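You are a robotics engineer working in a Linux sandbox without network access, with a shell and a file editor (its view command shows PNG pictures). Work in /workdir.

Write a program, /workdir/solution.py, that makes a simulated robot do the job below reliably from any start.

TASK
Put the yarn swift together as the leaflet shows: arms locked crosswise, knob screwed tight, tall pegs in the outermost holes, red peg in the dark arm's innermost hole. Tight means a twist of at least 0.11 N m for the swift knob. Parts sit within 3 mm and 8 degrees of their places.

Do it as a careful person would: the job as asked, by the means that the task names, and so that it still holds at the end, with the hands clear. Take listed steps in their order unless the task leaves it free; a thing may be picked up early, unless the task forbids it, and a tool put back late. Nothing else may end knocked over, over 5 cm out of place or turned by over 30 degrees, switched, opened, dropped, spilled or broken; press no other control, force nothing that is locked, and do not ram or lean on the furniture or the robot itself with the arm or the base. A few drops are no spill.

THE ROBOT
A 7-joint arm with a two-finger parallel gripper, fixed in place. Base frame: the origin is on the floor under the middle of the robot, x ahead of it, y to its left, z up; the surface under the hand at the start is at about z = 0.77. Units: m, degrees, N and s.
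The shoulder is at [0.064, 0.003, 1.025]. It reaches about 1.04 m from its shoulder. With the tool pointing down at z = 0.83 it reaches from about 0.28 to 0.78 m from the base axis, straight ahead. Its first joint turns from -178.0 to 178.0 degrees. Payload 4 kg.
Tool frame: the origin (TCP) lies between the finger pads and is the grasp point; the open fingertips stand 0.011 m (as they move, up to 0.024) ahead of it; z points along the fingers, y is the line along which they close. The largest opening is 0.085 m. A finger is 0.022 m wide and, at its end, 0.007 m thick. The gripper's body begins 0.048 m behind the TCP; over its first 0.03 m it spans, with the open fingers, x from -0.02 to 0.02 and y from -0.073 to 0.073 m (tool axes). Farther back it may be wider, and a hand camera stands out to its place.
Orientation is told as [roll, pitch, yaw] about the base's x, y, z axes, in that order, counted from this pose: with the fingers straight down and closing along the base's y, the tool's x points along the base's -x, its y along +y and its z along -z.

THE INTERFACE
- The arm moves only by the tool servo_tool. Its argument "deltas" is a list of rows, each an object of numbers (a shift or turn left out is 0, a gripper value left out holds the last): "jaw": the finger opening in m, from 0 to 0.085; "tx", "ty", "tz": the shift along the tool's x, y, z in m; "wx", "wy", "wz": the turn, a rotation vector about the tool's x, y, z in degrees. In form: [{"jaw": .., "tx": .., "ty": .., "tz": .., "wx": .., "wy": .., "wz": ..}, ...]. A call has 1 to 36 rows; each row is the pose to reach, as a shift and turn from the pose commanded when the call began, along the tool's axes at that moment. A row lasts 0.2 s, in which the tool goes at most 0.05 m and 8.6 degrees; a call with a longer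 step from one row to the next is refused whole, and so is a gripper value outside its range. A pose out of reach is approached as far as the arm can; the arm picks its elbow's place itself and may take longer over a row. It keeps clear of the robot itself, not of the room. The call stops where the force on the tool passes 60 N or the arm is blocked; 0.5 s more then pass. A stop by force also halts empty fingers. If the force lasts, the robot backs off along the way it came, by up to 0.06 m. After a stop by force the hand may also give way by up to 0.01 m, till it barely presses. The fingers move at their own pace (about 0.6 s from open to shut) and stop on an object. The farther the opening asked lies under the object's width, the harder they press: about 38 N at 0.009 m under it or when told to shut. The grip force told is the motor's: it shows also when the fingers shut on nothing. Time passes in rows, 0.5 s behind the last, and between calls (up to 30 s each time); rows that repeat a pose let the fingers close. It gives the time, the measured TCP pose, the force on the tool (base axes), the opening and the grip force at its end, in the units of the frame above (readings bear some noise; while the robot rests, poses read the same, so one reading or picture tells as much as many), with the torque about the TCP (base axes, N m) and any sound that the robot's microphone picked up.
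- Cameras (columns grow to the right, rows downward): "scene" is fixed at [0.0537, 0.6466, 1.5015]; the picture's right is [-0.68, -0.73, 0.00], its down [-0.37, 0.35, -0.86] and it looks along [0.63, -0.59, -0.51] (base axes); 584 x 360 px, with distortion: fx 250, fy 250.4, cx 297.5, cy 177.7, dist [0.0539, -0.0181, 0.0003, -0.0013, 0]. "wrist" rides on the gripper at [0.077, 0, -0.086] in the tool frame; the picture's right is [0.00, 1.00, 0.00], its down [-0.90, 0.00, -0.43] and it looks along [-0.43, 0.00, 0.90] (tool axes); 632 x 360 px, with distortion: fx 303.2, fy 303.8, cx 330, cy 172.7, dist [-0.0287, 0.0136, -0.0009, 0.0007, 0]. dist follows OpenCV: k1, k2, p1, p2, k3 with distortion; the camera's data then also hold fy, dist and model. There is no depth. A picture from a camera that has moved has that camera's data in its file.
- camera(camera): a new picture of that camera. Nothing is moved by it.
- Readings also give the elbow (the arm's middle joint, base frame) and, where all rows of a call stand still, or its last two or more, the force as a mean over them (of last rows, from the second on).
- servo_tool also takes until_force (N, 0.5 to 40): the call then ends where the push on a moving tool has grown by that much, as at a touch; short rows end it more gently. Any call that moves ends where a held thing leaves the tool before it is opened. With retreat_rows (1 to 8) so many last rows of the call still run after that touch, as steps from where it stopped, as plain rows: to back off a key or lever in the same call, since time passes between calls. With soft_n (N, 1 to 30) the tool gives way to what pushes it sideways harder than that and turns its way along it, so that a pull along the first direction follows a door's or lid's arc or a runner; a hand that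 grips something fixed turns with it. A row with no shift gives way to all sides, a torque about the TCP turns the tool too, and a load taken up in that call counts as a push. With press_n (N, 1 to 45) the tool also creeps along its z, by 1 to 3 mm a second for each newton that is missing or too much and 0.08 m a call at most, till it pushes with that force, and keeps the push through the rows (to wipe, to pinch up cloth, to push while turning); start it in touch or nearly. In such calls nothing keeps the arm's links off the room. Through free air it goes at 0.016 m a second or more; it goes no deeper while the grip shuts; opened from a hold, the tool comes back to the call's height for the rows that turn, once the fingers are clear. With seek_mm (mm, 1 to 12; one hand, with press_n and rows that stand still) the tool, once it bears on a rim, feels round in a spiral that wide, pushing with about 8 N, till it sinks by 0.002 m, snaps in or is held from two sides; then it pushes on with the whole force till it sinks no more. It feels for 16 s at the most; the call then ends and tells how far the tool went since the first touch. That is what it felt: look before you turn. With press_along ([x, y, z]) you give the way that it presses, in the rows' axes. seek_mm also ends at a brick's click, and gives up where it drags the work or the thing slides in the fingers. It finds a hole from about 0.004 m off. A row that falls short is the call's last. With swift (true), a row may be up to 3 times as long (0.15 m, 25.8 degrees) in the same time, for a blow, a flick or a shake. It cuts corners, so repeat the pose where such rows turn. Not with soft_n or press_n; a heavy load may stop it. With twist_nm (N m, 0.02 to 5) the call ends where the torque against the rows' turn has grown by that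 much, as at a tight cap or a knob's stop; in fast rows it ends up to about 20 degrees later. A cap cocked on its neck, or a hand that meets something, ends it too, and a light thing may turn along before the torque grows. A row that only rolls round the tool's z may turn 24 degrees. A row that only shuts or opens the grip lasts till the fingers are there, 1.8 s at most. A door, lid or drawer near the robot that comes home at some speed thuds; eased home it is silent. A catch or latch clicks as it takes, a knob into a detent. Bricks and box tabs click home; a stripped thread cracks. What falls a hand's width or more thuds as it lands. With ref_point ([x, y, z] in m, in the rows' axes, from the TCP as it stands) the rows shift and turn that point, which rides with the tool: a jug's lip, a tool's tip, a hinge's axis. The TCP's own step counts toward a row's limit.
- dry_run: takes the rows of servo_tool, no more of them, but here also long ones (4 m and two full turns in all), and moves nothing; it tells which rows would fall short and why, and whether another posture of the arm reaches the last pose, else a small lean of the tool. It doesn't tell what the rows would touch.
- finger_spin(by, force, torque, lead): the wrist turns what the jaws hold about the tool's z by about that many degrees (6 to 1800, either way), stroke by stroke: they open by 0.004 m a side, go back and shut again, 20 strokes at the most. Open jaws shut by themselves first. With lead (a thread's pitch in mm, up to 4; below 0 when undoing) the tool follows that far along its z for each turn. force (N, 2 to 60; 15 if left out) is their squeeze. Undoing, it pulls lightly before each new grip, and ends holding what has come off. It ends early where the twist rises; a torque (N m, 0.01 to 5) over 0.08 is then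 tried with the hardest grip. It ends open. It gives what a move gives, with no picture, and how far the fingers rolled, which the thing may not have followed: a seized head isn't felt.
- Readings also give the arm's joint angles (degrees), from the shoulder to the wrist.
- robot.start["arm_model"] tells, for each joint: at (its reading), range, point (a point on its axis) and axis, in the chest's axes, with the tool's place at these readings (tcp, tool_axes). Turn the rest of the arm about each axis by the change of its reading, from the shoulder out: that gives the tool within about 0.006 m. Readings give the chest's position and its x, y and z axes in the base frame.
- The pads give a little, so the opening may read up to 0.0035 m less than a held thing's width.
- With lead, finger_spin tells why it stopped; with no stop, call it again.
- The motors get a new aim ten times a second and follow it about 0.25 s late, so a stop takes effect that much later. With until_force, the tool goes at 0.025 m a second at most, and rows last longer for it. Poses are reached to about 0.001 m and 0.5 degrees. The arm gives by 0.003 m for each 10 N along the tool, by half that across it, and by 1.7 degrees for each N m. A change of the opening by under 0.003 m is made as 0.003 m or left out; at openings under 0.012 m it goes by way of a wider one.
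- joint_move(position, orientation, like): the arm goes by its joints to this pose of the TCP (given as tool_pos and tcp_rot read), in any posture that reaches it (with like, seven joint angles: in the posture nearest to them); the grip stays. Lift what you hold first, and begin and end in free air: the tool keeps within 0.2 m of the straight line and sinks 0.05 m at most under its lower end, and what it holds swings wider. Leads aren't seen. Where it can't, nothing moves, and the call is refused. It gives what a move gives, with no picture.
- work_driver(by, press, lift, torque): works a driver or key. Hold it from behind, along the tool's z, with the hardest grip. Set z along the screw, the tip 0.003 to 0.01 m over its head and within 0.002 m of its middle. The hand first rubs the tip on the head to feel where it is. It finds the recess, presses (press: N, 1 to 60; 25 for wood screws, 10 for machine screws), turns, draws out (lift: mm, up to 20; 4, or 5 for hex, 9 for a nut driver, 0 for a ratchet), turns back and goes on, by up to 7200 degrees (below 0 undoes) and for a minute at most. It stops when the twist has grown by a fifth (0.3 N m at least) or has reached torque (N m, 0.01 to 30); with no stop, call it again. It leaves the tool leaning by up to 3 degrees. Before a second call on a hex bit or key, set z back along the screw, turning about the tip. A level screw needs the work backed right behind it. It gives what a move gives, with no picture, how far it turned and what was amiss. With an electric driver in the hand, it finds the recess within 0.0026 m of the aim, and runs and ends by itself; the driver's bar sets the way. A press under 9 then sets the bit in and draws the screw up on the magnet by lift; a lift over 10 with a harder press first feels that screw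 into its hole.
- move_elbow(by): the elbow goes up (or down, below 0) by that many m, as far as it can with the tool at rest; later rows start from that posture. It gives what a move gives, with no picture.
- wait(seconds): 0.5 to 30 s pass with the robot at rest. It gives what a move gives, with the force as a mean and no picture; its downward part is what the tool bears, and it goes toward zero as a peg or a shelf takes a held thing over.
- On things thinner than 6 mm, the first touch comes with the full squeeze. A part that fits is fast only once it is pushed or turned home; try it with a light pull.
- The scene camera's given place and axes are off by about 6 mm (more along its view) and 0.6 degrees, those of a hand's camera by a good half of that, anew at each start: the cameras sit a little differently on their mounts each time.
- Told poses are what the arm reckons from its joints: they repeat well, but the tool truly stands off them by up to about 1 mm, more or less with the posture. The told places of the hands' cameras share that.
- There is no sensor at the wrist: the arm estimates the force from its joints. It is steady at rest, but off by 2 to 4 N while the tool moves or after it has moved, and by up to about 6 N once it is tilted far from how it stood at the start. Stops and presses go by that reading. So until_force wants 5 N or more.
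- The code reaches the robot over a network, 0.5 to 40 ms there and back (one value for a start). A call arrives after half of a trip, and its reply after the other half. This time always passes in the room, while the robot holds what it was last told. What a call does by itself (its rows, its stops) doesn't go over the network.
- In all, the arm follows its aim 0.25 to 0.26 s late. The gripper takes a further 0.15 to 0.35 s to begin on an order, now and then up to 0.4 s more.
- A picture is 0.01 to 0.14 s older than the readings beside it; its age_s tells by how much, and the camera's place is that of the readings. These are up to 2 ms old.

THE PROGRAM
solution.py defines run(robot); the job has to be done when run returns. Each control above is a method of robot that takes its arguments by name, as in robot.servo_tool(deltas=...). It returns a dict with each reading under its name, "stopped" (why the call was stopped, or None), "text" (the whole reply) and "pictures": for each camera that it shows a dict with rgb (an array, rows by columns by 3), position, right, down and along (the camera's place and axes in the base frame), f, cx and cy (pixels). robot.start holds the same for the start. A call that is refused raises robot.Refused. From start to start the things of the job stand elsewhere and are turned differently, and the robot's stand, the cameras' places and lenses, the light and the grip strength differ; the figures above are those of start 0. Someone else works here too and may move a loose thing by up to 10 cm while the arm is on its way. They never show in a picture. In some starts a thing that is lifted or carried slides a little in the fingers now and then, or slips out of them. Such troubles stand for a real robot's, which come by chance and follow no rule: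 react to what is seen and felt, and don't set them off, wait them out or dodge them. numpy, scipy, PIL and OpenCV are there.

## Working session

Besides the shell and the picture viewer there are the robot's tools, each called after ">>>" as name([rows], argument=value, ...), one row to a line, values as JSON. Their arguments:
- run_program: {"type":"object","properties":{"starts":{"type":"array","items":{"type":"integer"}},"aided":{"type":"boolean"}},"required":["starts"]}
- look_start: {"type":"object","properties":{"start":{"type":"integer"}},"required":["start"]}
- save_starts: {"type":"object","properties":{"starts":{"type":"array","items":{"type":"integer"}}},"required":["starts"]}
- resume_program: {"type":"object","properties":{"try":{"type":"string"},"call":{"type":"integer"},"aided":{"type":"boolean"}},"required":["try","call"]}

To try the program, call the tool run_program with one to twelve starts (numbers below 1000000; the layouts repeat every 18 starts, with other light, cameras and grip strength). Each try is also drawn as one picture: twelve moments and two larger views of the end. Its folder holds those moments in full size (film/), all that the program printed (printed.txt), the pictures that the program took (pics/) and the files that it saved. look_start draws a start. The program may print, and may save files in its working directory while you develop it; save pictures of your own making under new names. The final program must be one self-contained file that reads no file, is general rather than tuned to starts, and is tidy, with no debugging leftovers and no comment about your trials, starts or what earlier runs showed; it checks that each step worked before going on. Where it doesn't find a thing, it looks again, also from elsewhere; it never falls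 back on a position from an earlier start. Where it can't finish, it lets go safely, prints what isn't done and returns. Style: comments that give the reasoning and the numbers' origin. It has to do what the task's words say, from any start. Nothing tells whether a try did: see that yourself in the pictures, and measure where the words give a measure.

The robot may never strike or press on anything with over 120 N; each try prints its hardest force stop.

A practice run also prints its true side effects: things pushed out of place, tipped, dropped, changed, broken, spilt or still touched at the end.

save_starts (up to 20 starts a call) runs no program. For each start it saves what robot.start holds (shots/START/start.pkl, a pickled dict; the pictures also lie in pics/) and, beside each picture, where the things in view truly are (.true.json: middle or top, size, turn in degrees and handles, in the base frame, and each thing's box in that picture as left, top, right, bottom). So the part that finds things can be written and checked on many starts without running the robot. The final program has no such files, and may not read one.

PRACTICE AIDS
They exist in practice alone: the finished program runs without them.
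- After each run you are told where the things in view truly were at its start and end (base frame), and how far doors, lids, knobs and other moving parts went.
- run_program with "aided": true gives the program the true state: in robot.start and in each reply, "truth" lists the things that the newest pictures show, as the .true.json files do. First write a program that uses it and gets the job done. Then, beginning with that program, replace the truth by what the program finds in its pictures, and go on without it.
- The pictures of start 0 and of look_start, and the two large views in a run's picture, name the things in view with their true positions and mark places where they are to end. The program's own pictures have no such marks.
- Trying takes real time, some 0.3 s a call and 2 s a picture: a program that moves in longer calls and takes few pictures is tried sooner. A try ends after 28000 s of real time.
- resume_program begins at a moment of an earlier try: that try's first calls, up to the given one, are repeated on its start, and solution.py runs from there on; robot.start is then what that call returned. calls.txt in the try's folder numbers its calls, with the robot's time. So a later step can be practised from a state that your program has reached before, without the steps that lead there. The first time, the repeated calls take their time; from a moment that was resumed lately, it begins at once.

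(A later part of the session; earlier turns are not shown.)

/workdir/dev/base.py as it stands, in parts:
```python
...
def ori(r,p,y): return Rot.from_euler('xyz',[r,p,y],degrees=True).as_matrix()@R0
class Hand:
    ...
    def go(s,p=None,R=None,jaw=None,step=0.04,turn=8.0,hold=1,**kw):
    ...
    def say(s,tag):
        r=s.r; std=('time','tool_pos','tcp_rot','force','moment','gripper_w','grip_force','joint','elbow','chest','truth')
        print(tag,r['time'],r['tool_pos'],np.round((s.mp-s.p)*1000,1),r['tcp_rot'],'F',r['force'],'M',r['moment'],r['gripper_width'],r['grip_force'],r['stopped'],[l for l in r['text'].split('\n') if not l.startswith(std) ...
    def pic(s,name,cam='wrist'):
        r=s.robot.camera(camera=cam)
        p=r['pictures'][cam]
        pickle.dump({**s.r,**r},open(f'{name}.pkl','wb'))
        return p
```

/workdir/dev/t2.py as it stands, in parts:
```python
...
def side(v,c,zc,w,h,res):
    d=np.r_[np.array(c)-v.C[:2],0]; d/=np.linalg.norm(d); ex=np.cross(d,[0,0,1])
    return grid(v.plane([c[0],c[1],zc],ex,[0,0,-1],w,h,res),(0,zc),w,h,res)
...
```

```bash
cd /workdir
tail -2 runs/008_start0/calls.txt; cat dev/base.py > solution.py; cat >> solution.py <<'E'
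def run(robot):
    h=Hand(robot)
    F=np.array([0.4385,-0.0217])
    for k,(c,a,pit) in enumerate((([0.3885,0.268],45,0),([0.3842,0.318],-45,18),([0.380,0.368],135,-15))):
        n=f'p{k}'
        h.go([*c,1.0],ori(0,0,180),jaw=0.04); h.go([*c,0.95],ori(0,pit,275 if pit>=0 else 95)); h.pic(n+'_0')
        h.go([*c,0.875],step=0.02,until_force=10); h.say(n+' down'); h.pic(n+'_1')
        h.go(jaw=0.0,hold=3); h.say(n+' grip'); h.pic(n+'_2')
        h.go([*c,0.885],step=0.005); h.say(n+' pull');h.go([*c,0.905],step=0.005); h.say(n+' pull'); h.pic(n+'_3')
        h.go([*c,1.02]); 
        g=F+0.21*np.array([np.cos(np.radians(a)),np.sin(np.radians(a))])
        h.go([*g,1.02],ori(0,pit,180)); h.pic(n+'_4')
        h.go([*g,0.85+0.096+0.005]); h.say(n+' hover'); h.pic(n+'_5')
        for d in (0.003,0.008,0.013,0.017,0.019):
            h.go([*g,0.85+0.096-d],step=0.003,hold=3); h.say(n+f' in {d}')
        h.pic(n+'_6')
        h.go(jaw=0.04,hold=3); h.say('open'); h.go([*g,1.02]); h.pic(n+'_7')
E
```

```text
116 323.2 s servo_tool
117 323.2 s camera
```

>>> resume_program(try="runs/008_start0", call=116, aided=true)

```text
start 0: the program ran to its end; ended at 416 s after 72 calls; force stops 0; side effects: none; picture: runs/009_start0/film.png
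truly, at the start (base frame, m): swift foot middle [0.438, -0.022, 0.823], turned -76.0 degrees; brass bearing disc middle [0.521, 0.398, 0.802], turned -85.0 degrees; light swift arm middle [0.672, -0.38, 0.799], turned -1.0 degrees; dark swift arm middle [0.674, -0.314, 0.799], turned -1.0 degrees; white collar middle [0.528, 0.31, 0.801], turned -85.0 degrees; tall swift peg middle [0.376, 0.417, 0.842], turned -85.0 degrees; tall swift peg middle [0.38, 0.368, 0.842], turned -85.0 degrees; tall swift peg middle [0.384, 0.318, 0.842], turned -85.0 degrees; tall swift peg middle [0.388, 0.268, 0.842], turned -85.0 degrees; short red peg middle [0.445, 0.408, 0.812], turned -85.0 degrees; swift knob middle [0.452, 0.328, 0.811], turned -85.0 degrees; yarn swift leaflet middle [0.839, -0.001, 0.903], turned -99.0 degrees; peg board middle [0.47, 0.35, 0.783], turned -85.0 degrees
truly, at the end (base frame, m): swift foot middle [0.438, -0.022, 0.823], turned -76.0 degrees; light swift arm middle [0.439, -0.022, 0.841], turned 45.0 degrees; dark swift arm middle [0.438, -0.022, 0.841], turned -45.0 degrees; white collar middle [0.438, -0.022, 0.855], turned -86.0 degrees; tall swift peg middle [0.377, 0.417, 0.842], turned -85.0 degrees; tall swift peg middle [0.291, 0.127, 0.895], turned 0.0 degrees; tall swift peg middle [0.587, 0.127, 0.895], turned 180.0 degrees; short red peg middle [0.446, 0.408, 0.811], turned -85.0 degrees; swift knob middle [0.438, -0.022, 0.877], turned 21.0 degrees; peg board middle [0.47, 0.35, 0.783], turned -85.0 degrees
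, 1.1] M [-0.09, 0.12, -0.06] 0.016 38.0 None ['mean force: [0.54, 2.02, 1.16]']
p1 in 0.013 378.6 [0.5871, -0.1705, 0.9323] [ 0.1 -0.3 -0.7] [0.0, 18.1, 180.0] F [0.4, 1.8, 0.5] M [-0.3, 0.25, 0.1] 0.016 37.8 None ['mean force: [0.37, 1.97, 1.38]']
p1 in 0.017 380.1 [0.5871, -0.1704, 0.9288] [ 0.1 -0.2 -0.2] [0.1, 18.1, 180.0] F [0.6, 1.8, 0.6] M [-0.22, 0.23, 0.03] 0.016 38.0 None ['mean force: [0.74, 1.79, 0.61]']
p1 in 0.019 381.4 [0.5871, -0.1703, 0.9267] [ 0.1 -0.1 -0.3] [0.1, 18.2, 180.0] F [0.0, 1.6, 1.2] M [-0.34, 0.15, 0.07] 0.016 37.4 None ['mean force: [0.05, 1.65, 1.13]']
open 383.3 [0.5871, -0.1703, 0.9267] [ 0.1 -0.1 -0.3] [0.1, 18.2, 180.0] F [0.0, 1.6, 1.1] M [-0.34, 0.16, 0.08] 0.0405 0.0 None ['mean force: [0.01, 1.63, 1.08]']
p2 down 395.3 [0.3818, 0.3676, 0.874] [ 1.8 -0.4 -1. ] [0.0, -14.9, 94.9] F [-1.3, 1.6, 1.6] M [-0.4, -0.19, -0.01] 0.0405 0.0 None []
p2 grip 397.1 [0.3816, 0.3677, 0.8742] [ 1.6 -0.3 -0.8] [0.1, -14.9, 94.8] F [-2.1, 1.4, 1.9] M [-0.36, -0.18, 0.01] 0.016 37.8 None ['mean force: [-1.77, 1.49, 1.72]']
p2 pull 398.4 [0.3812, 0.3675, 0.8842] [ 1.2 -0.5 -0.8] [0.0, -14.9, 94.9] F [-2.1, 1.0, -0.8] M [-0.19, -0.26, -0.07] 0.016 37.7 None []
p2 pull 400.1 [0.3817, 0.368, 0.9039] [ 1.7  0.  -1.1] [0.0, -14.9, 94.9] F [-0.8, 0.6, -1.1] M [-0.12, -0.17, 0.03] 0.016 38.1 None []
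p2 hover 405.4 [0.2909, 0.1273, 0.9501] [ 0.9  0.5 -0.9] [0.1, -14.9, 179.9] F [-0.6, 1.3, 0.7] M [-0.17, -0.26, 0.15] 0.016 37.5 None []
p2 in 0.003 407.2 [0.2907, 0.1271, 0.942] [ 0.7  0.3 -1. ] [0.1, -14.9, 179.9] F [-0.6, 0.1, 0.8] M [0.08, -0.11, 0.09] 0.016 37.7 None ['mean force: [-0.53, 0.17, 0.79]']
p2 in 0.008 408.7 [0.2908, 0.1272, 0.9372] [ 0.8  0.4 -0.8] [0.1, -14.9, 179.9] F [0.1, 0.8, 1.6] M [-0.08, -0.02, 0.2] 0.016 38.4 None ['mean force: [0.07, 0.86, 1.53]']
p2 in 0.013 410.2 [0.2908, 0.1272, 0.9326] [ 0.8  0.4 -0.4] [0.1, -14.9, 179.9] F [0.2, 1.4, 0.3] M [-0.2, 0.05, 0.2] 0.016 37.5 None ['mean force: [0.27, 1.42, 0.25]']
p2 in 0.017 411.7 [0.291, 0.1272, 0.9278] [ 1.   0.4 -1.2] [0.1, -14.9, 179.9] F [0.2, 0.9, 0.0] M [-0.11, -0.08, 0.17] 0.016 37.6 None ['mean force: [0.44, 0.99, -0.16]']
p2 in 0.019 413.0 [0.2908, 0.1273, 0.9268] [ 0.8  0.5 -0.2] [0.1, -14.9, 179.9] F [-0.2, 0.8, 0.0] M [-0.13, -0.17, 0.18] 0.016 37.6 None ['mean force: [-0.17, 0.76, -0.01]']
open 414.8 [0.2911, 0.1272, 0.9259] [ 1.1  0.4 -1.1] [0.1, -14.9, 179.9] F [-0.1, 0.5, -0.3] M [-0.12, -0.14, 0.21] 0.0405 0.1 None ['mean force: [-0.15, 0.56, -0.27]']
```

```bash
cd /workdir; head -12 runs/009_start0/printed.txt | cut -c1-170;  python3 dev/show.py runs/009_start0/p{0,1,2}_{2,5,6,7}.pkl -s 1.3 -c 4 --crop 160 0 520 360
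```

```text
p0 down 332.4 [0.3892, 0.268, 0.8743] [ 0.7  0.  -0.7] [0.2, -0.2, -85.1] F [0.3, 1.1, 0.0] M [-0.19, -0.06, 0.1] 0.0409 0.0 None []
p0 grip 334.3 [0.389, 0.268, 0.8744] [ 0.5  0.  -0.6] [0.1, -0.2, -85.1] F [-0.5, 1.1, 0.3] M [-0.2, 0.04, 0.14] 0.016 38.0 None ['mean force: [-0.21, 1.08, 0.13]']
p0 pull 335.6 [0.3894, 0.268, 0.8839] [ 0.9  0.  -1.1] [-0.1, -0.2, -85.1] F [-0.5, 0.8, -1.8] M [-0.33, 0.22, 0.02] 0.016 37.6 None []
p0 pull 337.4 [0.3894, 0.2674, 0.9041] [ 0.9 -0.6 -0.9] [0.2, -0.2, -85.1] F [0.0, 1.4, -0.6] M [-0.33, -0.02, -0.01] 0.016 37.3 None []
p0 hover 342.9 [0.5872, 0.126, 0.9502] [ 0.2 -0.8 -0.8] [0.2, 0.2, 180.0] F [0.2, 0.7, -0.6] M [-0.03, -0.07, 0.12] 0.016 37.7 None []
p0 in 0.003 344.7 [0.5877, 0.1263, 0.9426] [ 0.7 -0.5 -0.4] [0.3, 0.2, 180.0] F [0.6, 2.1, 0.0] M [-0.29, 0.11, 0.16] 0.016 37.6 None ['mean force: [0.61, 2.09, -0.1]']
p0 in 0.008 346.2 [0.5874, 0.1262, 0.9378] [ 0.4 -0.6 -0.2] [0.2, 0.2, 180.0] F [0.2, 1.6, 0.3] M [-0.26, 0.05, 0.14] 0.016 37.8 None ['mean force: [0.27, 1.67, 0.22]']
p0 in 0.013 347.7 [0.5875, 0.1263, 0.9327] [ 0.5 -0.5 -0.3] [0.2, 0.2, 180.0] F [1.4, 1.3, 1.4] M [-0.32, 0.3, 0.15] 0.016 37.7 None ['mean force: [1.46, 1.31, 1.35]']
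p0 in 0.017 349.2 [0.5879, 0.1261, 0.9283] [ 0.9 -0.7 -0.7] [0.2, 0.2, 180.0] F [1.3, 1.3, 1.3] M [-0.16, 0.16, 0.04] 0.016 38.2 None ['mean force: [1.29, 1.3, 1.15]']
p0 in 0.019 350.5 [0.5876, 0.1262, 0.9265] [ 0.6 -0.6 -0.5] [0.2, 0.2, 180.0] F [1.2, 1.7, 1.7] M [-0.18, 0.26, 0.1] 0.016 38.1 None ['mean force: [1.18, 1.55, 1.77]']
open 352.4 [0.5876, 0.1262, 0.9266] [ 0.6 -0.6 -0.4] [0.2, 0.2, 180.0] F [1.2, 1.6, 1.4] M [-0.18, 0.26, 0.1] 0.0405 0.0 None ['mean force: [1.17, 1.62, 1.48]']
p1 down 363.1 [0.385, 0.3175, 0.8736] [ 0.8 -0.5 -1.4] [-0.1, 17.9, -85.0] F [-2.4, 1.1, 0.3] M [-0.26, -0.36, 0.03] 0.0405 0.1 None []
```

View /workdir/dev/v.png

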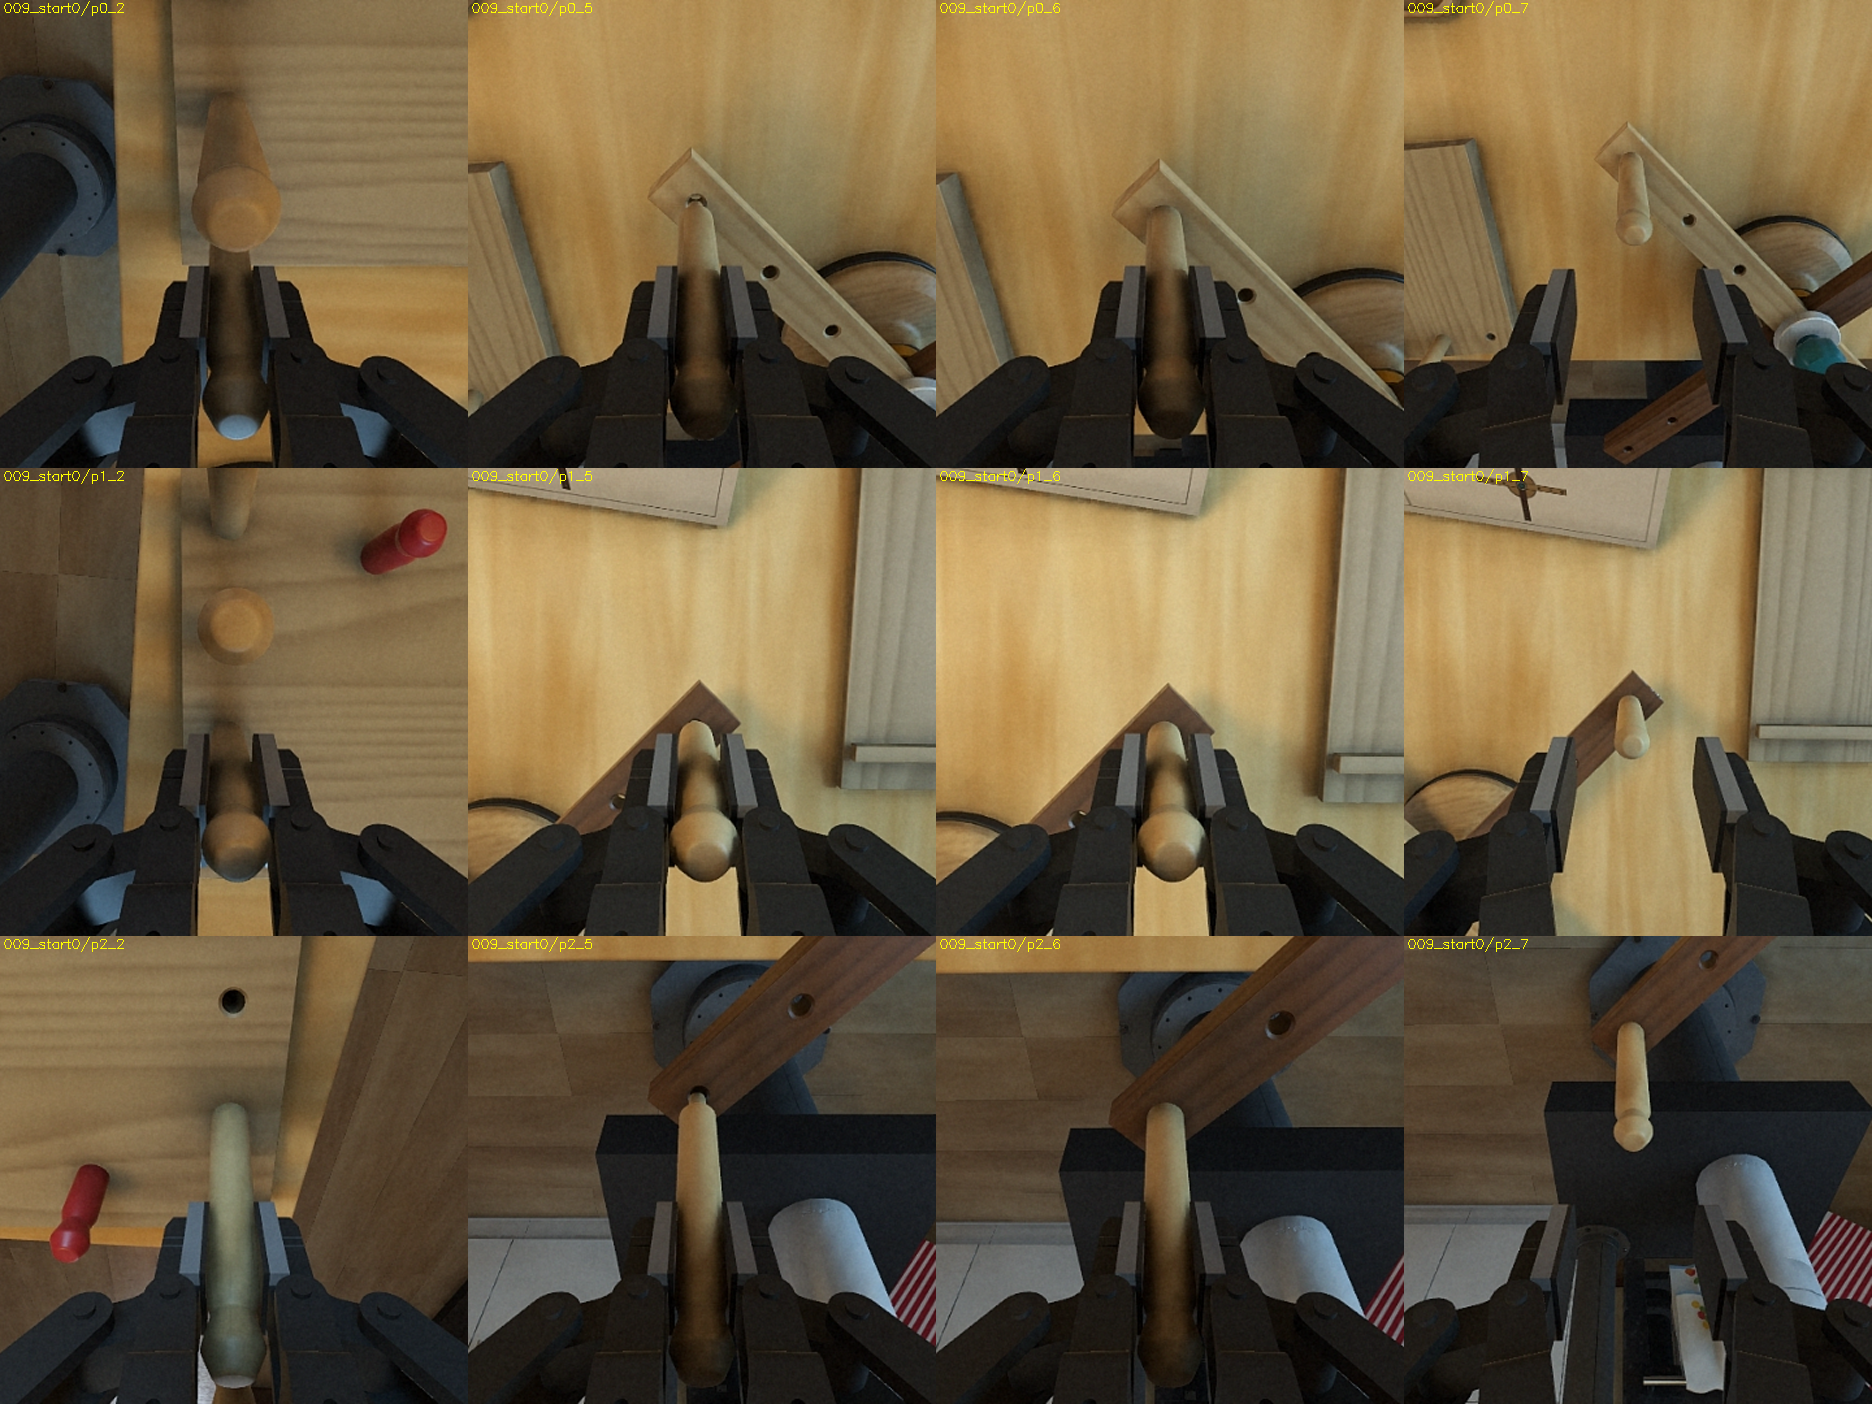

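```bash
cd /workdir
cat > dev/collect.py <<'E'
import numpy as np, cv2, pickle
from scipy.spatial.transform import Rotation as Rot
R0=np.diag([-1.,1.,-1.])
def ori(r,p,y): return Rot.from_euler('xyz',[r,p,y],degrees=True).as_matrix()@R0
def unit(a): return np.array([np.cos(np.radians(a)),np.sin(np.radians(a))])
def wrap(a,m=360): return (a+m/2)%m-m/2
class Hand:
    def __init__(s,robot):
        s.robot=robot; s.take(robot.start); s.sync(); s.n=0; s.yaw=0; s.pitch=0; s.T={}
    def take(s,r):
        s.r=r; s.mp=np.array(r['tool_pos'],float); s.mR=ori(*r['tcp_rot']); return r
    def sync(s): s.p=s.mp.copy(); s.R=s.mR.copy()
    def go(s,p=None,yaw=None,pitch=None,jaw=None,step=0.035,turn=7.5,hold=1,free=True,**kw):
        p=s.p if p is None else np.array(p,float); yaw=s.yaw if yaw is None else yaw; pitch=s.pitch if pitch is None else pitch
        a=np.r_[s.p,s.yaw,s.pitch]; b=np.r_[p,yaw,pitch]
        n=max(1,int(np.ceil(max(np.linalg.norm(p-s.p)/step,np.linalg.norm((b-a)[3:])/turn))))
        way=[a+(b-a)*i/n for i in range(1,n+1)]+[b]*hold
        for k in range(0,len(way),20):
            rows=[]
            for q in way[k:k+20]:
                R=ori(0,q[4],q[3]); row=dict(zip(('tx','ty','tz','wx','wy','wz'),map(float,np.r_[s.R.T@(q[:3]-s.p),Rot.from_matrix(s.R.T@R).as_rotvec(degrees=True)])))
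                if jaw is not None: row['jaw']=jaw
                rows.append(row)
            r=s.take(s.robot.servo_tool(deltas=rows,**kw))
            s.p,s.R,s.yaw,s.pitch=q[:3].copy(),R,q[3],q[4]
            if r['stopped'] or 'out of reach' in r['text']:
                s.say('STOP'); s.sync(); s.yaw+=wrap(r['tcp_rot'][2]-s.yaw); s.pitch=r['tcp_rot'][1]; return r
            if 'sound' in r['text'] or 'heard' in r['text']: s.say('SOUND')
            if free:
                s.p+=0.35*(s.mp-s.p); s.R=s.R@Rot.from_rotvec(0.25*Rot.from_matrix(s.R.T@s.mR).as_rotvec()).as_matrix()
        return r
    def say(s,tag):
        r=s.r; std=('time','tool_pos','tcp_rot','force','moment','gripper_w','grip_force','joint','elbow','chest','truth','mean f','stopped')
        print(tag,r['time'],r['tool_pos'],np.round((s.mp-s.p)*1000,1),r['tcp_rot'],'F',r['force'],r['gripper_width'],r['grip_force'],r['stopped'],[l for l in r['text'].split('\n') if not l.startswith(std)])
    def pic(s,name,cam='wrist'):
        r=s.robot.camera(camera=cam)
        pickle.dump({**s.r,**r},open(f'{s.n:03d}_{name}.pkl','wb')); s.n+=1
        tr=r['truth']; tr=tr['things'] if isinstance(tr,dict) else tr
        s.seen=[t for t in tr if 'size' in t]
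        for t in s.seen:
            o=s.T.get(t['name'])
            if o and 'tall' not in t['name'] and t['name']!=s.cur and (np.linalg.norm(np.subtract(o['centre'],t['centre']))>0.0025): print('MOVED',name,r.get('time',s.r['time']),t['name'],o['centre'],o['yaw'],t['centre'],t['yaw'],t['tilt'])
            s.T[t['name']]=t
    def near(s,name,p):
        c=[t for t in s.seen if t['name']==name]
        return min(c,key=lambda t:np.linalg.norm(np.subtract(t['centre'][:len(p)],p))) if c else None
    def inhand(s,name,tag):
        s.pic(tag); t=s.near(name,s.mp)
        if t is None: print('  HAND',tag,'not seen',s.r['gripper_width']); return None
        print('  HAND',tag,s.r['time'],np.round(s.mR.T@(t['centre']-s.mp)*1000,1),'tilt',t['tilt'],'yaw',round(wrap(t['yaw']-s.yaw)),'w',s.r['gripper_width'],s.r['grip_force']); return t
def run(robot):
    h=Hand(robot); h.cur=None
    h.go([0.45,np.clip(h.p[1],-0.15,0.15),1.12])
    h.take(robot.joint_move(position=[0.45,0,1.12],orientation=[0,0,180],like=[0,15,0,85,0,80,0])); h.sync(); h.yaw=180; h.pitch=0
    def survey(tag):
        allp=[]
        for k,(x,y) in enumerate(((0.55,-0.3),(0.57,0.0),(0.52,0.32))):
            h.go([x,y,1.12],180,22,jaw=0.085); h.pic(f'{tag}{k}')
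    survey('survey')
    print({k:(v['centre'],v['yaw']) for k,v in h.T.items() if any(w in k for w in('leaflet','foot','peg board'))})
    C=lambda n: np.array(h.T[n]['centre'][:2])
    def foot(): return C('swift foot')+[0.0005,0.0]
    F=foot()
    h.go([*F,1.0],180,0); h.pic('cal0')
    for k,(z,y,p) in enumerate(((0.92,180,0),(0.92,70,0),(0.92,290,0),(0.93,180,18))):
        h.go([*F,z],y,p); h.pic(f'cal{k+1}')
    def elbow():
        if abs(h.r['joint angles'][2])>25: h.take(robot.move_elbow(by=0.3)); h.sync(); print('elbow',h.r['joint angles'])
    def pick(name,tag,c,z,yaw,pitch,op,off=0.0,zs=0.99):
        h.cur=None
        h.go([*h.p[:2],max(h.p[2],zs)]); elbow()
        for k in range(3):
            y=yaw(h.T[name]) if callable(yaw) else yaw
            g=c+off*unit(y); h.go([*g,max(h.p[2]-0.0,z+0.06) if off==0 else 0.9],y,pitch,jaw=op); h.pic(tag+'_look')
            h.go([*g,z+0.06]); h.pic(tag+'_near'); t=h.near(name,c)
            if t is None: print('LOST',tag); return False
            d=np.linalg.norm(t['centre'][:2]-c); c=np.array(t['centre'][:2])
            if d<0.004: break
            print('re-aim',tag,d,t); h.go([*h.p[:2],zs])
        h.cur=name
        g=c+off*unit(y)+[0.0005,0]; h.go([*g,z+t['foot_top_z'][0]-base[name]],step=0.02,until_force=10); h.inhand(name,tag+'_down')
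        h.go(jaw=0.0,hold=3,free=False); h.inhand(name,tag+'_grip')
        h.go(h.p+[0,0,0.035],step=0.015); h.inhand(name,tag+'_lift')
        return h.r['gripper_width']>0.01
    base={'brass bearing disc':0.796,'white collar':0.796,'swift knob':0.796,'light swift arm':0.79,'dark swift arm':0.79,'tall swift peg':0.779,'short red peg':0.779}
    def put(name,tag,goal,z0,z1,op,half):
        t=h.inhand(name,tag+'_over')
        if t is None or h.r['gripper_width']<0.01: return False
        d=h.mp-t['centre']; h.go(np.r_[goal(),z0+half]+d+[-0.0005,0,0],step=0.02); t=h.inhand(name,tag+'_hover')
        if t is None or h.r['gripper_width']<0.01: return False
        d=h.mp-t['centre']; h.go(np.r_[goal(),z0+half]+d+[-0.0005,0,0]); h.go(np.r_[goal(),z1+half]+d+[-0.0005,0,0],step=0.004,until_force=7,free=False); h.say(tag+' put'); h.inhand(name,tag+'_in')
        if op: h.go(jaw=op,hold=3,free=False); h.go(h.p+[0,0,0.06],step=0.02); h.pic(tag+'_done'); print(tag,'ends',h.near(name,h.mp))
        return True
    def lost(tag):
        print('DROP',tag); h.cur=None; h.pic('drop'); h.go([*h.p[:2],1.05],jaw=0.085); h.pic('drop'); h.pic('drop','scene'); survey('lost')
        print([ (t['name'],t['centre'],t['yaw'],t['tilt']) for t in h.T.values()])
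    def ring(name,tag,z,half,yaw):
        if not pick(name,tag,C(name),0.8195,yaw,0,0.068): return False
        h.go([*h.p[:2],0.95]); h.go([*foot(),0.95],180)
        return put(name,tag,foot,0.879,z-0.001,0.068,half)
    if not ring('brass bearing disc','disc',0.82,0.006,180): return lost('disc')
    # cross bearing: the board's things sit between two arms
    B=h.T['peg board']; bc=np.array(B['centre'][:2]); e=unit(B['yaw']); n=unit(B['yaw']+90)
    pegs=[bc+e*a-0.088*n for a in (0.075,0.025,-0.025,-0.075)]
    things=pegs+[C('white collar'),C('swift knob')]
    def clear(psi):
        m=1
        for k in range(4):
            u=unit(psi+90*k)
            for q in things:
                d=q-foot(); m=min(m,np.linalg.norm(d-u*np.clip(d@u,0,0.23)))
        return min(m,0.09)-abs(psi-45)*0.0005
    psi=max(range(25,66),key=clear); print('psi',psi,clear(psi))
    for name,tag,a in (('light swift arm','light',psi),('dark swift arm','dark',psi-90)):
        pit=0 if np.linalg.norm(C(name)-[0.06,0])<0.71 else 12
        if not pick(name,tag,C(name),0.812,lambda t:180+wrap(t['yaw'],180),pit,0.048,off=-0.04,zs=0.95): return lost(tag)
        h.go([*h.p[:2],0.88]); h.go([foot()[0]-0.06,h.p[1]*0.9,0.93]); h.inhand(name,tag+'_way'); h.go([*(foot()-0.04*unit(a)),0.94],180+a)
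        if not put(name,tag,foot,0.879,0.831,0.048,0.009): return lost(tag)
        h.go([*foot(),0.97],180,0); h.pic(tag+'_check')
    if not ring('white collar','collar',0.85,0.005,180+psi-90): return lost('collar')
    if not pick('swift knob','knob',C('swift knob'),0.826,180+wrap(h.T['swift knob']['yaw']+22.5,45),0,0.052): return lost('knob')
    h.go([*h.p[:2],0.95]); h.go([*foot(),0.95],180)
    if not put('swift knob','knob',foot,0.879,0.865,None,0.0155): return lost('knob')
    for k in range(4):
        r=h.take(robot.finger_spin(by=1200,force=15,torque=0.2,lead=1.25)); h.sync(); h.yaw=180+wrap(r['tcp_rot'][2]-180); h.say('spin'); h.inhand('swift knob','spin')
        if r['stopped']: break
    h.go(h.p+[0,0,0.08]); h.go([*foot(),1.05],180,10); h.pic('cross')
    psi=wrap(h.T['light swift arm']['yaw'],180)
    jobs=[('tall swift peg',f'peg{k}',pegs[k],0.875,a,0.21,0.0625) for k,a in enumerate((psi-90,psi+180,psi,psi+90))]
    jobs.append(('short red peg','red',C('short red peg'),0.835,psi+90,0.09,0.0325))
    for name,tag,c,z,a,rad,half in jobs:
        if not pick(name,tag,c,z,B['yaw']+180,-18 if half>0.05 else 0,0.036,zs=1.0): return lost(tag)
        h.go([*h.p[:2],1.0 if half<0.05 else 1.0])
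        goal=lambda: foot()+rad*unit(a+wrap(h.T['light swift arm']['yaw']-psi,180))
        g=goal(); az=np.degrees(np.arctan2(g[1],g[0]-0.06)); far=np.linalg.norm(g-[0.06,0])>0.5
        h.go([*g,1.0 if half<0.05 else 0.985],az+35 if far and half>0.05 else 180)
        if not put(name,tag,goal,0.856,0.8325,0.036,half): return lost(tag)
    h.go([*h.p[:2],1.05]); h.go([*foot(),1.12],180,15); h.pic('end')
E
cp dev/collect.py solution.py
```

```text
(no output)
```

>>> run_program(starts=[1,2,3], aided=true)

```text
start 1: the program ran to its end; ended at 84 s after 62 calls; force stops 0; side effects: none; picture: runs/010_start1/film.png
truly, at the start (base frame, m): swift foot middle [0.59, 0.051, 0.823], turned -88.0 degrees; brass bearing disc middle [0.635, 0.379, 0.802], turned -90.0 degrees; light swift arm middle [0.662, -0.372, 0.799], turned -18.0 degrees; dark swift arm middle [0.682, -0.309, 0.799], turned -18.0 degrees; white collar middle [0.635, 0.291, 0.801], turned -90.0 degrees; tall swift peg middle [0.492, 0.41, 0.842], turned -90.0 degrees; tall swift peg middle [0.492, 0.36, 0.842], turned -90.0 degrees; tall swift peg middle [0.492, 0.31, 0.842], turned -90.0 degrees; tall swift peg middle [0.492, 0.26, 0.842], turned -90.0 degrees; short red peg middle [0.56, 0.395, 0.812], turned -90.0 degrees; swift knob middle [0.56, 0.315, 0.811], turned -90.0 degrees; peg board middle [0.58, 0.335, 0.783], turned -90.0 degrees
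truly, at the end (base frame, m): swift foot middle [0.59, 0.051, 0.823], turned -88.0 degrees; brass bearing disc middle [0.591, 0.051, 0.826], turned -90.0 degrees; light swift arm middle [0.662, -0.372, 0.799], turned -18.0 degrees; dark swift arm middle [0.682, -0.309, 0.799], turned -18.0 degrees; white collar middle [0.635, 0.291, 0.801], turned -90.0 degrees; tall swift peg middle [0.492, 0.41, 0.842], turned -90.0 degrees; tall swift peg middle [0.492, 0.36, 0.842], turned -90.0 degrees; tall swift peg middle [0.492, 0.31, 0.842], turned -90.0 degrees; tall swift peg middle [0.492, 0.26, 0.842], turned -90.0 degrees; short red peg middle [0.56, 0.395, 0.812], turned -90.0 degrees; swift knob middle [0.56, 0.315, 0.811], turned -90.0 degrees; peg board middle [0.58, 0.335, 0.783], turned -90.0 degrees
0.1, 0.5, 180.0] F [0.3, 0.0, -1.4] 0.052 36.5 None []
  HAND disc_in 59.1 [ 0.1 -0.8 18.3] tilt 0 yaw 90 w 0.052 36.5
disc ends {'name': 'brass bearing disc', 'centre': [0.591, 0.051, 0.826], 'size': [0.052, 0.049, 0.012], 'yaw': -90.0, 'tilt': 0, 'foot_top_z': [0.82, 0.832]}
psi 49 0.088
STOP 67.8 [0.6877, -0.338, 0.9047] [-12.3  46.4   4.7] [0.4, 0.4, 164.0] F [0.0, 0.4, -2.3] 0.0485 0.0 None ['out of reach, approached as far as the arm can: row 12 (row 12: joint 4 at its end (1 is at the shoulder); short by 0.013 m and 1.0 degrees)']
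STOP 69.4 [0.6878, -0.3445, 0.899] [-12.2  39.9  27. ] [0.1, 0.8, 164.0] F [0.4, -0.3, -2.0] 0.0485 0.0 None ['out of reach, approached as far as the arm can: row 1 (row 1: joint 4 at its end (1 is at the shoulder); short by 0.02 m and 1.0 degrees)']
STOP 71.9 [0.691, -0.36, 0.8639] [-9.5 24.4 51.9] [0.3, 1.2, 164.0] F [-0.6, 0.9, -1.4] 0.0485 0.0 None ['out of reach, approached as far as the arm can: row 3 (row 3: joint 4 at its end (1 is at the shoulder); short by 0.02 m and 0.0 degrees)']
  HAND light_down 71.9 [-25.9  19.2  64.5] tilt 0 yaw 178 w 0.0485 0.0
  HAND light_grip 73.3 [-26.2  19.8  64.4] tilt 0 yaw 178 w 0.0 29.9
STOP 74.4 [0.6899, -0.3592, 0.8775] [ -1.1   0.8 -21.4] [0.0, 1.5, 164.0] F [-1.3, -0.3, -3.1] 0.0 29.5 None ['out of reach, approached as far as the arm can: row 2 (row 2: joint 4 at its end (1 is at the shoulder); short by 0.011 m and 0.0 degrees)']
  HAND light_lift 74.4 [-25.3  20.   77.9] tilt 0 yaw 178 w 0.0 29.5
DROP light
STOP 75.8 [0.6888, -0.3586, 0.8895] [  -1.1    0.6 -160.5] [0.1, 1.8, 163.9] F [-0.1, -0.5, -3.1] 0.0848 0.1 None ['out of reach, approached as far as the arm can: row 1 (row 1: joint 4 at its end (1 is at the shoulder); short by 0.022 m and 0.0 degrees)']
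[('swift foot', [0.59, 0.051, 0.823], -88.0, 0), ('brass bearing disc', [0.591, 0.051, 0.826], -90.0, 0), ('light swift arm', [0.662, -0.372, 0.799], -18.0, 0), ('dark swift arm', [0.682, -0.309, 0.799], -18.0, 0), ('white collar', [0.635, 0.291, 0.801], -90.0, 0), ('tall swift peg', [0.492, 0.26, 0.842], -90.0, 0), ('short red peg', [0.56, 0.395, 0.812], -90.0, 0), ('swift knob', [0.56, 0.315, 0.811], -90.0, 0), ('arm rest board', [0.672, -0.341, 0.78], -108.0, 0), ('peg board', [0.58, 0.335, 0.783], -90.0, 0), ('yarn swift leaflet', [0.958, 0.011, 0.903], -93.0, 0), ('linen tray', [0.89, 0.365, 0.781], -90.0, 0), ('crockery board', [0.605, -0.29, 0.51], 180.0, 0), ('brown boiled egg', [0.499, -0.29, 0.535], 180.0, 1)]

start 2: the program ran to its end; ended at 469 s after 258 calls; force stops 0; side effects: none; picture: runs/010_start2/film.png
truly, at the start (base frame, m): swift foot middle [0.458, 0.096, 0.823], turned -178.0 degrees; brass bearing disc middle [0.473, 0.381, 0.802], turned -87.0 degrees; light swift arm middle [0.571, -0.384, 0.799], turned -5.0 degrees; dark swift arm middle [0.577, -0.318, 0.799], turned -5.0 degrees; white collar middle [0.477, 0.293, 0.801], turned -87.0 degrees; tall swift peg middle [0.328, 0.405, 0.842], turned -87.0 degrees; tall swift peg middle [0.331, 0.355, 0.842], turned -87.0 degrees; tall swift peg middle [0.333, 0.305, 0.842], turned -87.0 degrees; tall swift peg middle [0.336, 0.255, 0.842], turned -87.0 degrees; short red peg middle [0.397, 0.393, 0.812], turned -87.0 degrees; swift knob middle [0.401, 0.313, 0.811], turned -87.0 degrees; arm rest board middle [0.574, -0.351, 0.78], turned -95.0 degrees
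truly, at the end (base frame, m): swift foot middle [0.458, 0.096, 0.823], turned -178.0 degrees; light swift arm middle [0.458, 0.096, 0.841], turned 61.0 degrees; dark swift arm middle [0.458, 0.096, 0.841], turned -29.0 degrees; white collar middle [0.458, 0.096, 0.855], turned -60.0 degrees; tall swift peg middle [0.274, 0.198, 0.895], turned 0.0 degrees; tall swift peg middle [0.559, 0.281, 0.895], turned -116.0 degrees; tall swift peg middle [0.357, -0.088, 0.895], turned -18.0 degrees; tall swift peg middle [0.642, -0.006, 0.895], turned 171.0 degrees; short red peg middle [0.379, 0.14, 0.865], turned 0.0 degrees; swift knob middle [0.458, 0.096, 0.877], turned -67.0 degrees; peg board middle [0.42, 0.334, 0.783], turned -87.0 degrees
 390.1 [10.1  0.6 32.7] tilt 0 yaw 161 w 0.0157 24.0
  HAND peg1_hover 391.2 [10.1  0.5 33. ] tilt 0 yaw 161 w 0.0157 23.8
peg1 put 394.1 [0.3567, -0.0877, 0.9299] [ 0.  -0.5  0.4] [0.0, -17.9, -179.9] F [-0.4, 0.0, -0.3] 0.0157 23.6 None []
  HAND peg1_in 394.1 [10.1  0.3 33.4] tilt 0 yaw 161 w 0.0157 23.6
peg1 ends {'name': 'tall swift peg', 'centre': [0.356, -0.088, 0.895], 'size': [0.016, 0.016, 0.125], 'yaw': -19.0, 'tilt': 0, 'foot_top_z': [0.833, 0.958]}
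  HAND peg2_down 406.0 [10.6  0.2 32.5] tilt 0 yaw -180 w 0.0365 0.0
  HAND peg2_grip 407.8 [10.5  0.3 31.7] tilt 0 yaw -180 w 0.016 23.9
  HAND peg2_lift 409.1 [10.7  0.  32.1] tilt 0 yaw -180 w 0.016 24.2
  HAND peg2_over 412.9 [10.6 -0.1 32.3] tilt 0 yaw 179 w 0.016 23.8
  HAND peg2_hover 414.1 [10.7 -0.2 32.5] tilt 0 yaw 180 w 0.016 23.7
peg2 put 416.9 [0.5594, 0.2801, 0.9291] [-0.2  0.2 -0.1] [-0.1, -18.0, 64.4] F [0.0, -0.3, 1.7] 0.016 24.4 None []
  HAND peg2_in 416.9 [10.4 -0.5 32.5] tilt 0 yaw 180 w 0.016 24.4
peg2 ends {'name': 'tall swift peg', 'centre': [0.56, 0.28, 0.895], 'size': [0.016, 0.016, 0.125], 'yaw': -116.0, 'tilt': 0, 'foot_top_z': [0.833, 0.958]}
  HAND peg3_down 427.6 [10.6  1.  31.9] tilt 0 yaw -180 w 0.0355 0.2
  HAND peg3_grip 429.0 [10.7  0.1 32. ] tilt 1 yaw -180 w 0.016 23.9
  HAND peg3_lift 430.3 [11.  -0.1 32.4] tilt 0 yaw -180 w 0.016 24.0
  HAND peg3_over 434.8 [10.9 -0.1 32.3] tilt 0 yaw -180 w 0.016 23.2
  HAND peg3_hover 436.0 [10.9  0.3 32.5] tilt 0 yaw -180 w 0.016 24.3
peg3 put 438.9 [0.2743, 0.1983, 0.9291] [ 0.2  0.3 -0.2] [-0.1, -18.1, -179.7] F [1.4, -0.1, 1.1] 0.016 24.2 None []
  HAND peg3_in 438.9 [10.3  0.4 32.5] tilt 0 yaw -180 w 0.016 24.2
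peg3 ends {'name': 'tall swift peg', 'centre': [0.274, 0.198, 0.895], 'size': [0.016, 0.016, 0.125], 'yaw': 0.0, 'tilt': 0, 'foot_top_z': [0.833, 0.958]}
  HAND red_down 450.7 [-0.5  0.7 23. ] tilt 0 yaw -180 w 0.0355 0.2
  HAND red_grip 452.7 [-0.5 -0.4 23. ] tilt 0 yaw -180 w 0.016 24.4
  HAND red_lift 454.1 [-0.6 -0.2 23.3] tilt 0 yaw -180 w 0.016 23.4
  HAND red_over 458.7 [-0.8  0.9 23.7] tilt 0 yaw -180 w 0.016 23.4
  HAND red_hover 460.5 [-1.1  0.9 22.9] tilt 0 yaw -180 w 0.016 24.0
red put 463.4 [0.3801, 0.14, 0.8882] [-0.3 -0.5  0.3] [0.0, -0.1, -179.8] F [-1.1, 0.6, 1.1] 0.016 23.8 None []
  HAND red_in 463.4 [-1.1 -0.  23.2] tilt 0 yaw -180 w 0.016 23.8
red ends {'name': 'short red peg', 'centre': [0.379, 0.14, 0.865], 'size': [0.016, 0.016, 0.065], 'yaw': 0.0, 'tilt': 0, 'foot_top_z': [0.833, 0.898]}

start 3: the program ran to its end; ended at 472 s after 258 calls; force stops 0; side effects: none; picture: runs/010_start3/film.png
truly, at the start (base frame, m): swift foot middle [0.551, -0.002, 0.823], turned 28.0 degrees; brass bearing disc middle [0.579, 0.398, 0.802], turned -85.0 degrees; light swift arm middle [0.643, -0.349, 0.799], turned -9.0 degrees; dark swift arm middle [0.653, -0.284, 0.799], turned -9.0 degrees; white collar middle [0.586, 0.31, 0.801], turned -85.0 degrees; tall swift peg middle [0.434, 0.417, 0.842], turned -85.0 degrees; tall swift peg middle [0.438, 0.368, 0.842], turned -85.0 degrees; tall swift peg middle [0.442, 0.318, 0.842], turned -85.0 degrees; tall swift peg middle [0.446, 0.268, 0.842], turned -85.0 degrees; short red peg middle [0.503, 0.408, 0.812], turned -85.0 degrees; swift knob middle [0.509, 0.328, 0.811], turned -85.0 degrees; peg board middle [0.528, 0.35, 0.783], turned -85.0 degrees
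truly, at the end (base frame, m): swift foot middle [0.551, -0.002, 0.823], turned 26.0 degrees; light swift arm middle [0.551, -0.002, 0.841], turned 44.0 degrees; dark swift arm middle [0.551, -0.002, 0.841], turned -46.0 degrees; white collar middle [0.551, -0.002, 0.855], turned -42.0 degrees; tall swift peg middle [0.404, 0.149, 0.895], turned 0.0 degrees; tall swift peg middle [0.702, 0.143, 0.895], turned -132.0 degrees; tall swift peg middle [0.4, -0.148, 0.895], turned -1.0 degrees; tall swift peg middle [0.698, -0.152, 0.895], turned 176.0 degrees; short red peg middle [0.488, 0.063, 0.865], turned 0.0 degrees; swift knob middle [0.551, -0.002, 0.877], turned -68.0 degrees
  HAND peg1_hover 392.5 [11.2 -0.7 31.3] tilt 0 yaw -180 w 0.016 28.1
peg1 put 395.3 [0.3993, -0.1484, 0.9278] [ 0.4  0.1 -0.4] [0.1, -18.0, -179.9] F [-1.4, -1.4, 1.7] 0.016 28.0 None []
  HAND peg1_in 395.3 [12.1 -0.5 31.6] tilt 0 yaw -180 w 0.016 28.0
peg1 ends {'name': 'tall swift peg', 'centre': [0.401, -0.148, 0.895], 'size': [0.016, 0.016, 0.125], 'yaw': 0.0, 'tilt': 0, 'foot_top_z': [0.833, 0.958]}
  HAND peg2_down 407.3 [10.4  0.9 31.5] tilt 0 yaw -180 w 0.0364 0.0
  HAND peg2_grip 408.6 [10.5 -0.1 31.6] tilt 0 yaw -180 w 0.016 27.6
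  HAND peg2_lift 410.0 [11.   0.3 31.5] tilt 0 yaw -180 w 0.016 27.7
  HAND peg2_over 414.0 [10.7  0.7 31.4] tilt 0 yaw -180 w 0.016 27.7
  HAND peg2_hover 415.1 [10.4  0.9 31.4] tilt 0 yaw 179 w 0.016 27.2
peg2 put 418.0 [0.7028, 0.1429, 0.9286] [ 0.  -0.5  0.5] [0.0, -18.2, 47.9] F [-0.7, -1.0, 0.1] 0.016 27.5 None []
  HAND peg2_in 418.0 [10.9  0.7 31.8] tilt 0 yaw -180 w 0.016 27.5
peg2 ends {'name': 'tall swift peg', 'centre': [0.702, 0.143, 0.895], 'size': [0.016, 0.016, 0.125], 'yaw': -132.0, 'tilt': 0, 'foot_top_z': [0.833, 0.958]}
  HAND peg3_down 429.4 [10.3  0.4 31. ] tilt 0 yaw -180 w 0.0364 0.3
  HAND peg3_grip 431.1 [10.3  0.4 31. ] tilt 0 yaw -180 w 0.016 27.5
  HAND peg3_lift 432.4 [10.2 -0.3 31.2] tilt 0 yaw -180 w 0.016 27.7
  HAND peg3_over 436.9 [11.  -0.7 31. ] tilt 0 yaw 179 w 0.016 28.2
  HAND peg3_hover 438.0 [11.  -0.6 31.2] tilt 0 yaw -180 w 0.016 27.7
peg3 put 440.9 [0.4044, 0.1485, 0.9278] [ 0.1  0.1 -0.3] [-0.1, -17.9, -179.8] F [-0.6, -0.3, 0.6] 0.016 28.1 None []
  HAND peg3_in 440.9 [10.7 -1.4 31. ] tilt 0 yaw -180 w 0.016 28.1
peg3 ends {'name': 'tall swift peg', 'centre': [0.405, 0.15, 0.895], 'size': [0.016, 0.016, 0.125], 'yaw': 0.0, 'tilt': 0, 'foot_top_z': [0.833, 0.958]}
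elbow [9.7, 24.8, -13.0, 87.0, -1.4, 85.4, -21.9]
  HAND red_down 453.9 [-0.5  1.  23.4] tilt 0 yaw -180 w 0.0364 0.1
  HAND red_grip 455.7 [-0.4 -0.1 22.5] tilt 1 yaw -180 w 0.016 28.2
  HAND red_lift 457.0 [-0.8 -0.1 23.4] tilt 1 yaw -180 w 0.016 28.1
  HAND red_over 461.6 [ 1.  -1.3 23.1] tilt 1 yaw -180 w 0.016 28.0
  HAND red_hover 463.4 [ 1.2 -1.  22.8] tilt 0 yaw -180 w 0.016 27.6
red put 466.2 [0.4872, 0.0623, 0.8885] [-0.1  0.5  0.7] [0.2, 0.1, -179.7] F [0.0, -0.7, -0.2] 0.016 27.9 None []
  HAND red_in 466.2 [ 0.8 -0.8 22.5] tilt 0 yaw -180 w 0.016 27.9
red ends {'name': 'short red peg', 'centre': [0.488, 0.063, 0.865], 'size': [0.016, 0.016, 0.065], 'yaw': 0.0, 'tilt': 0, 'foot_top_z': [0.833, 0.898]}
```

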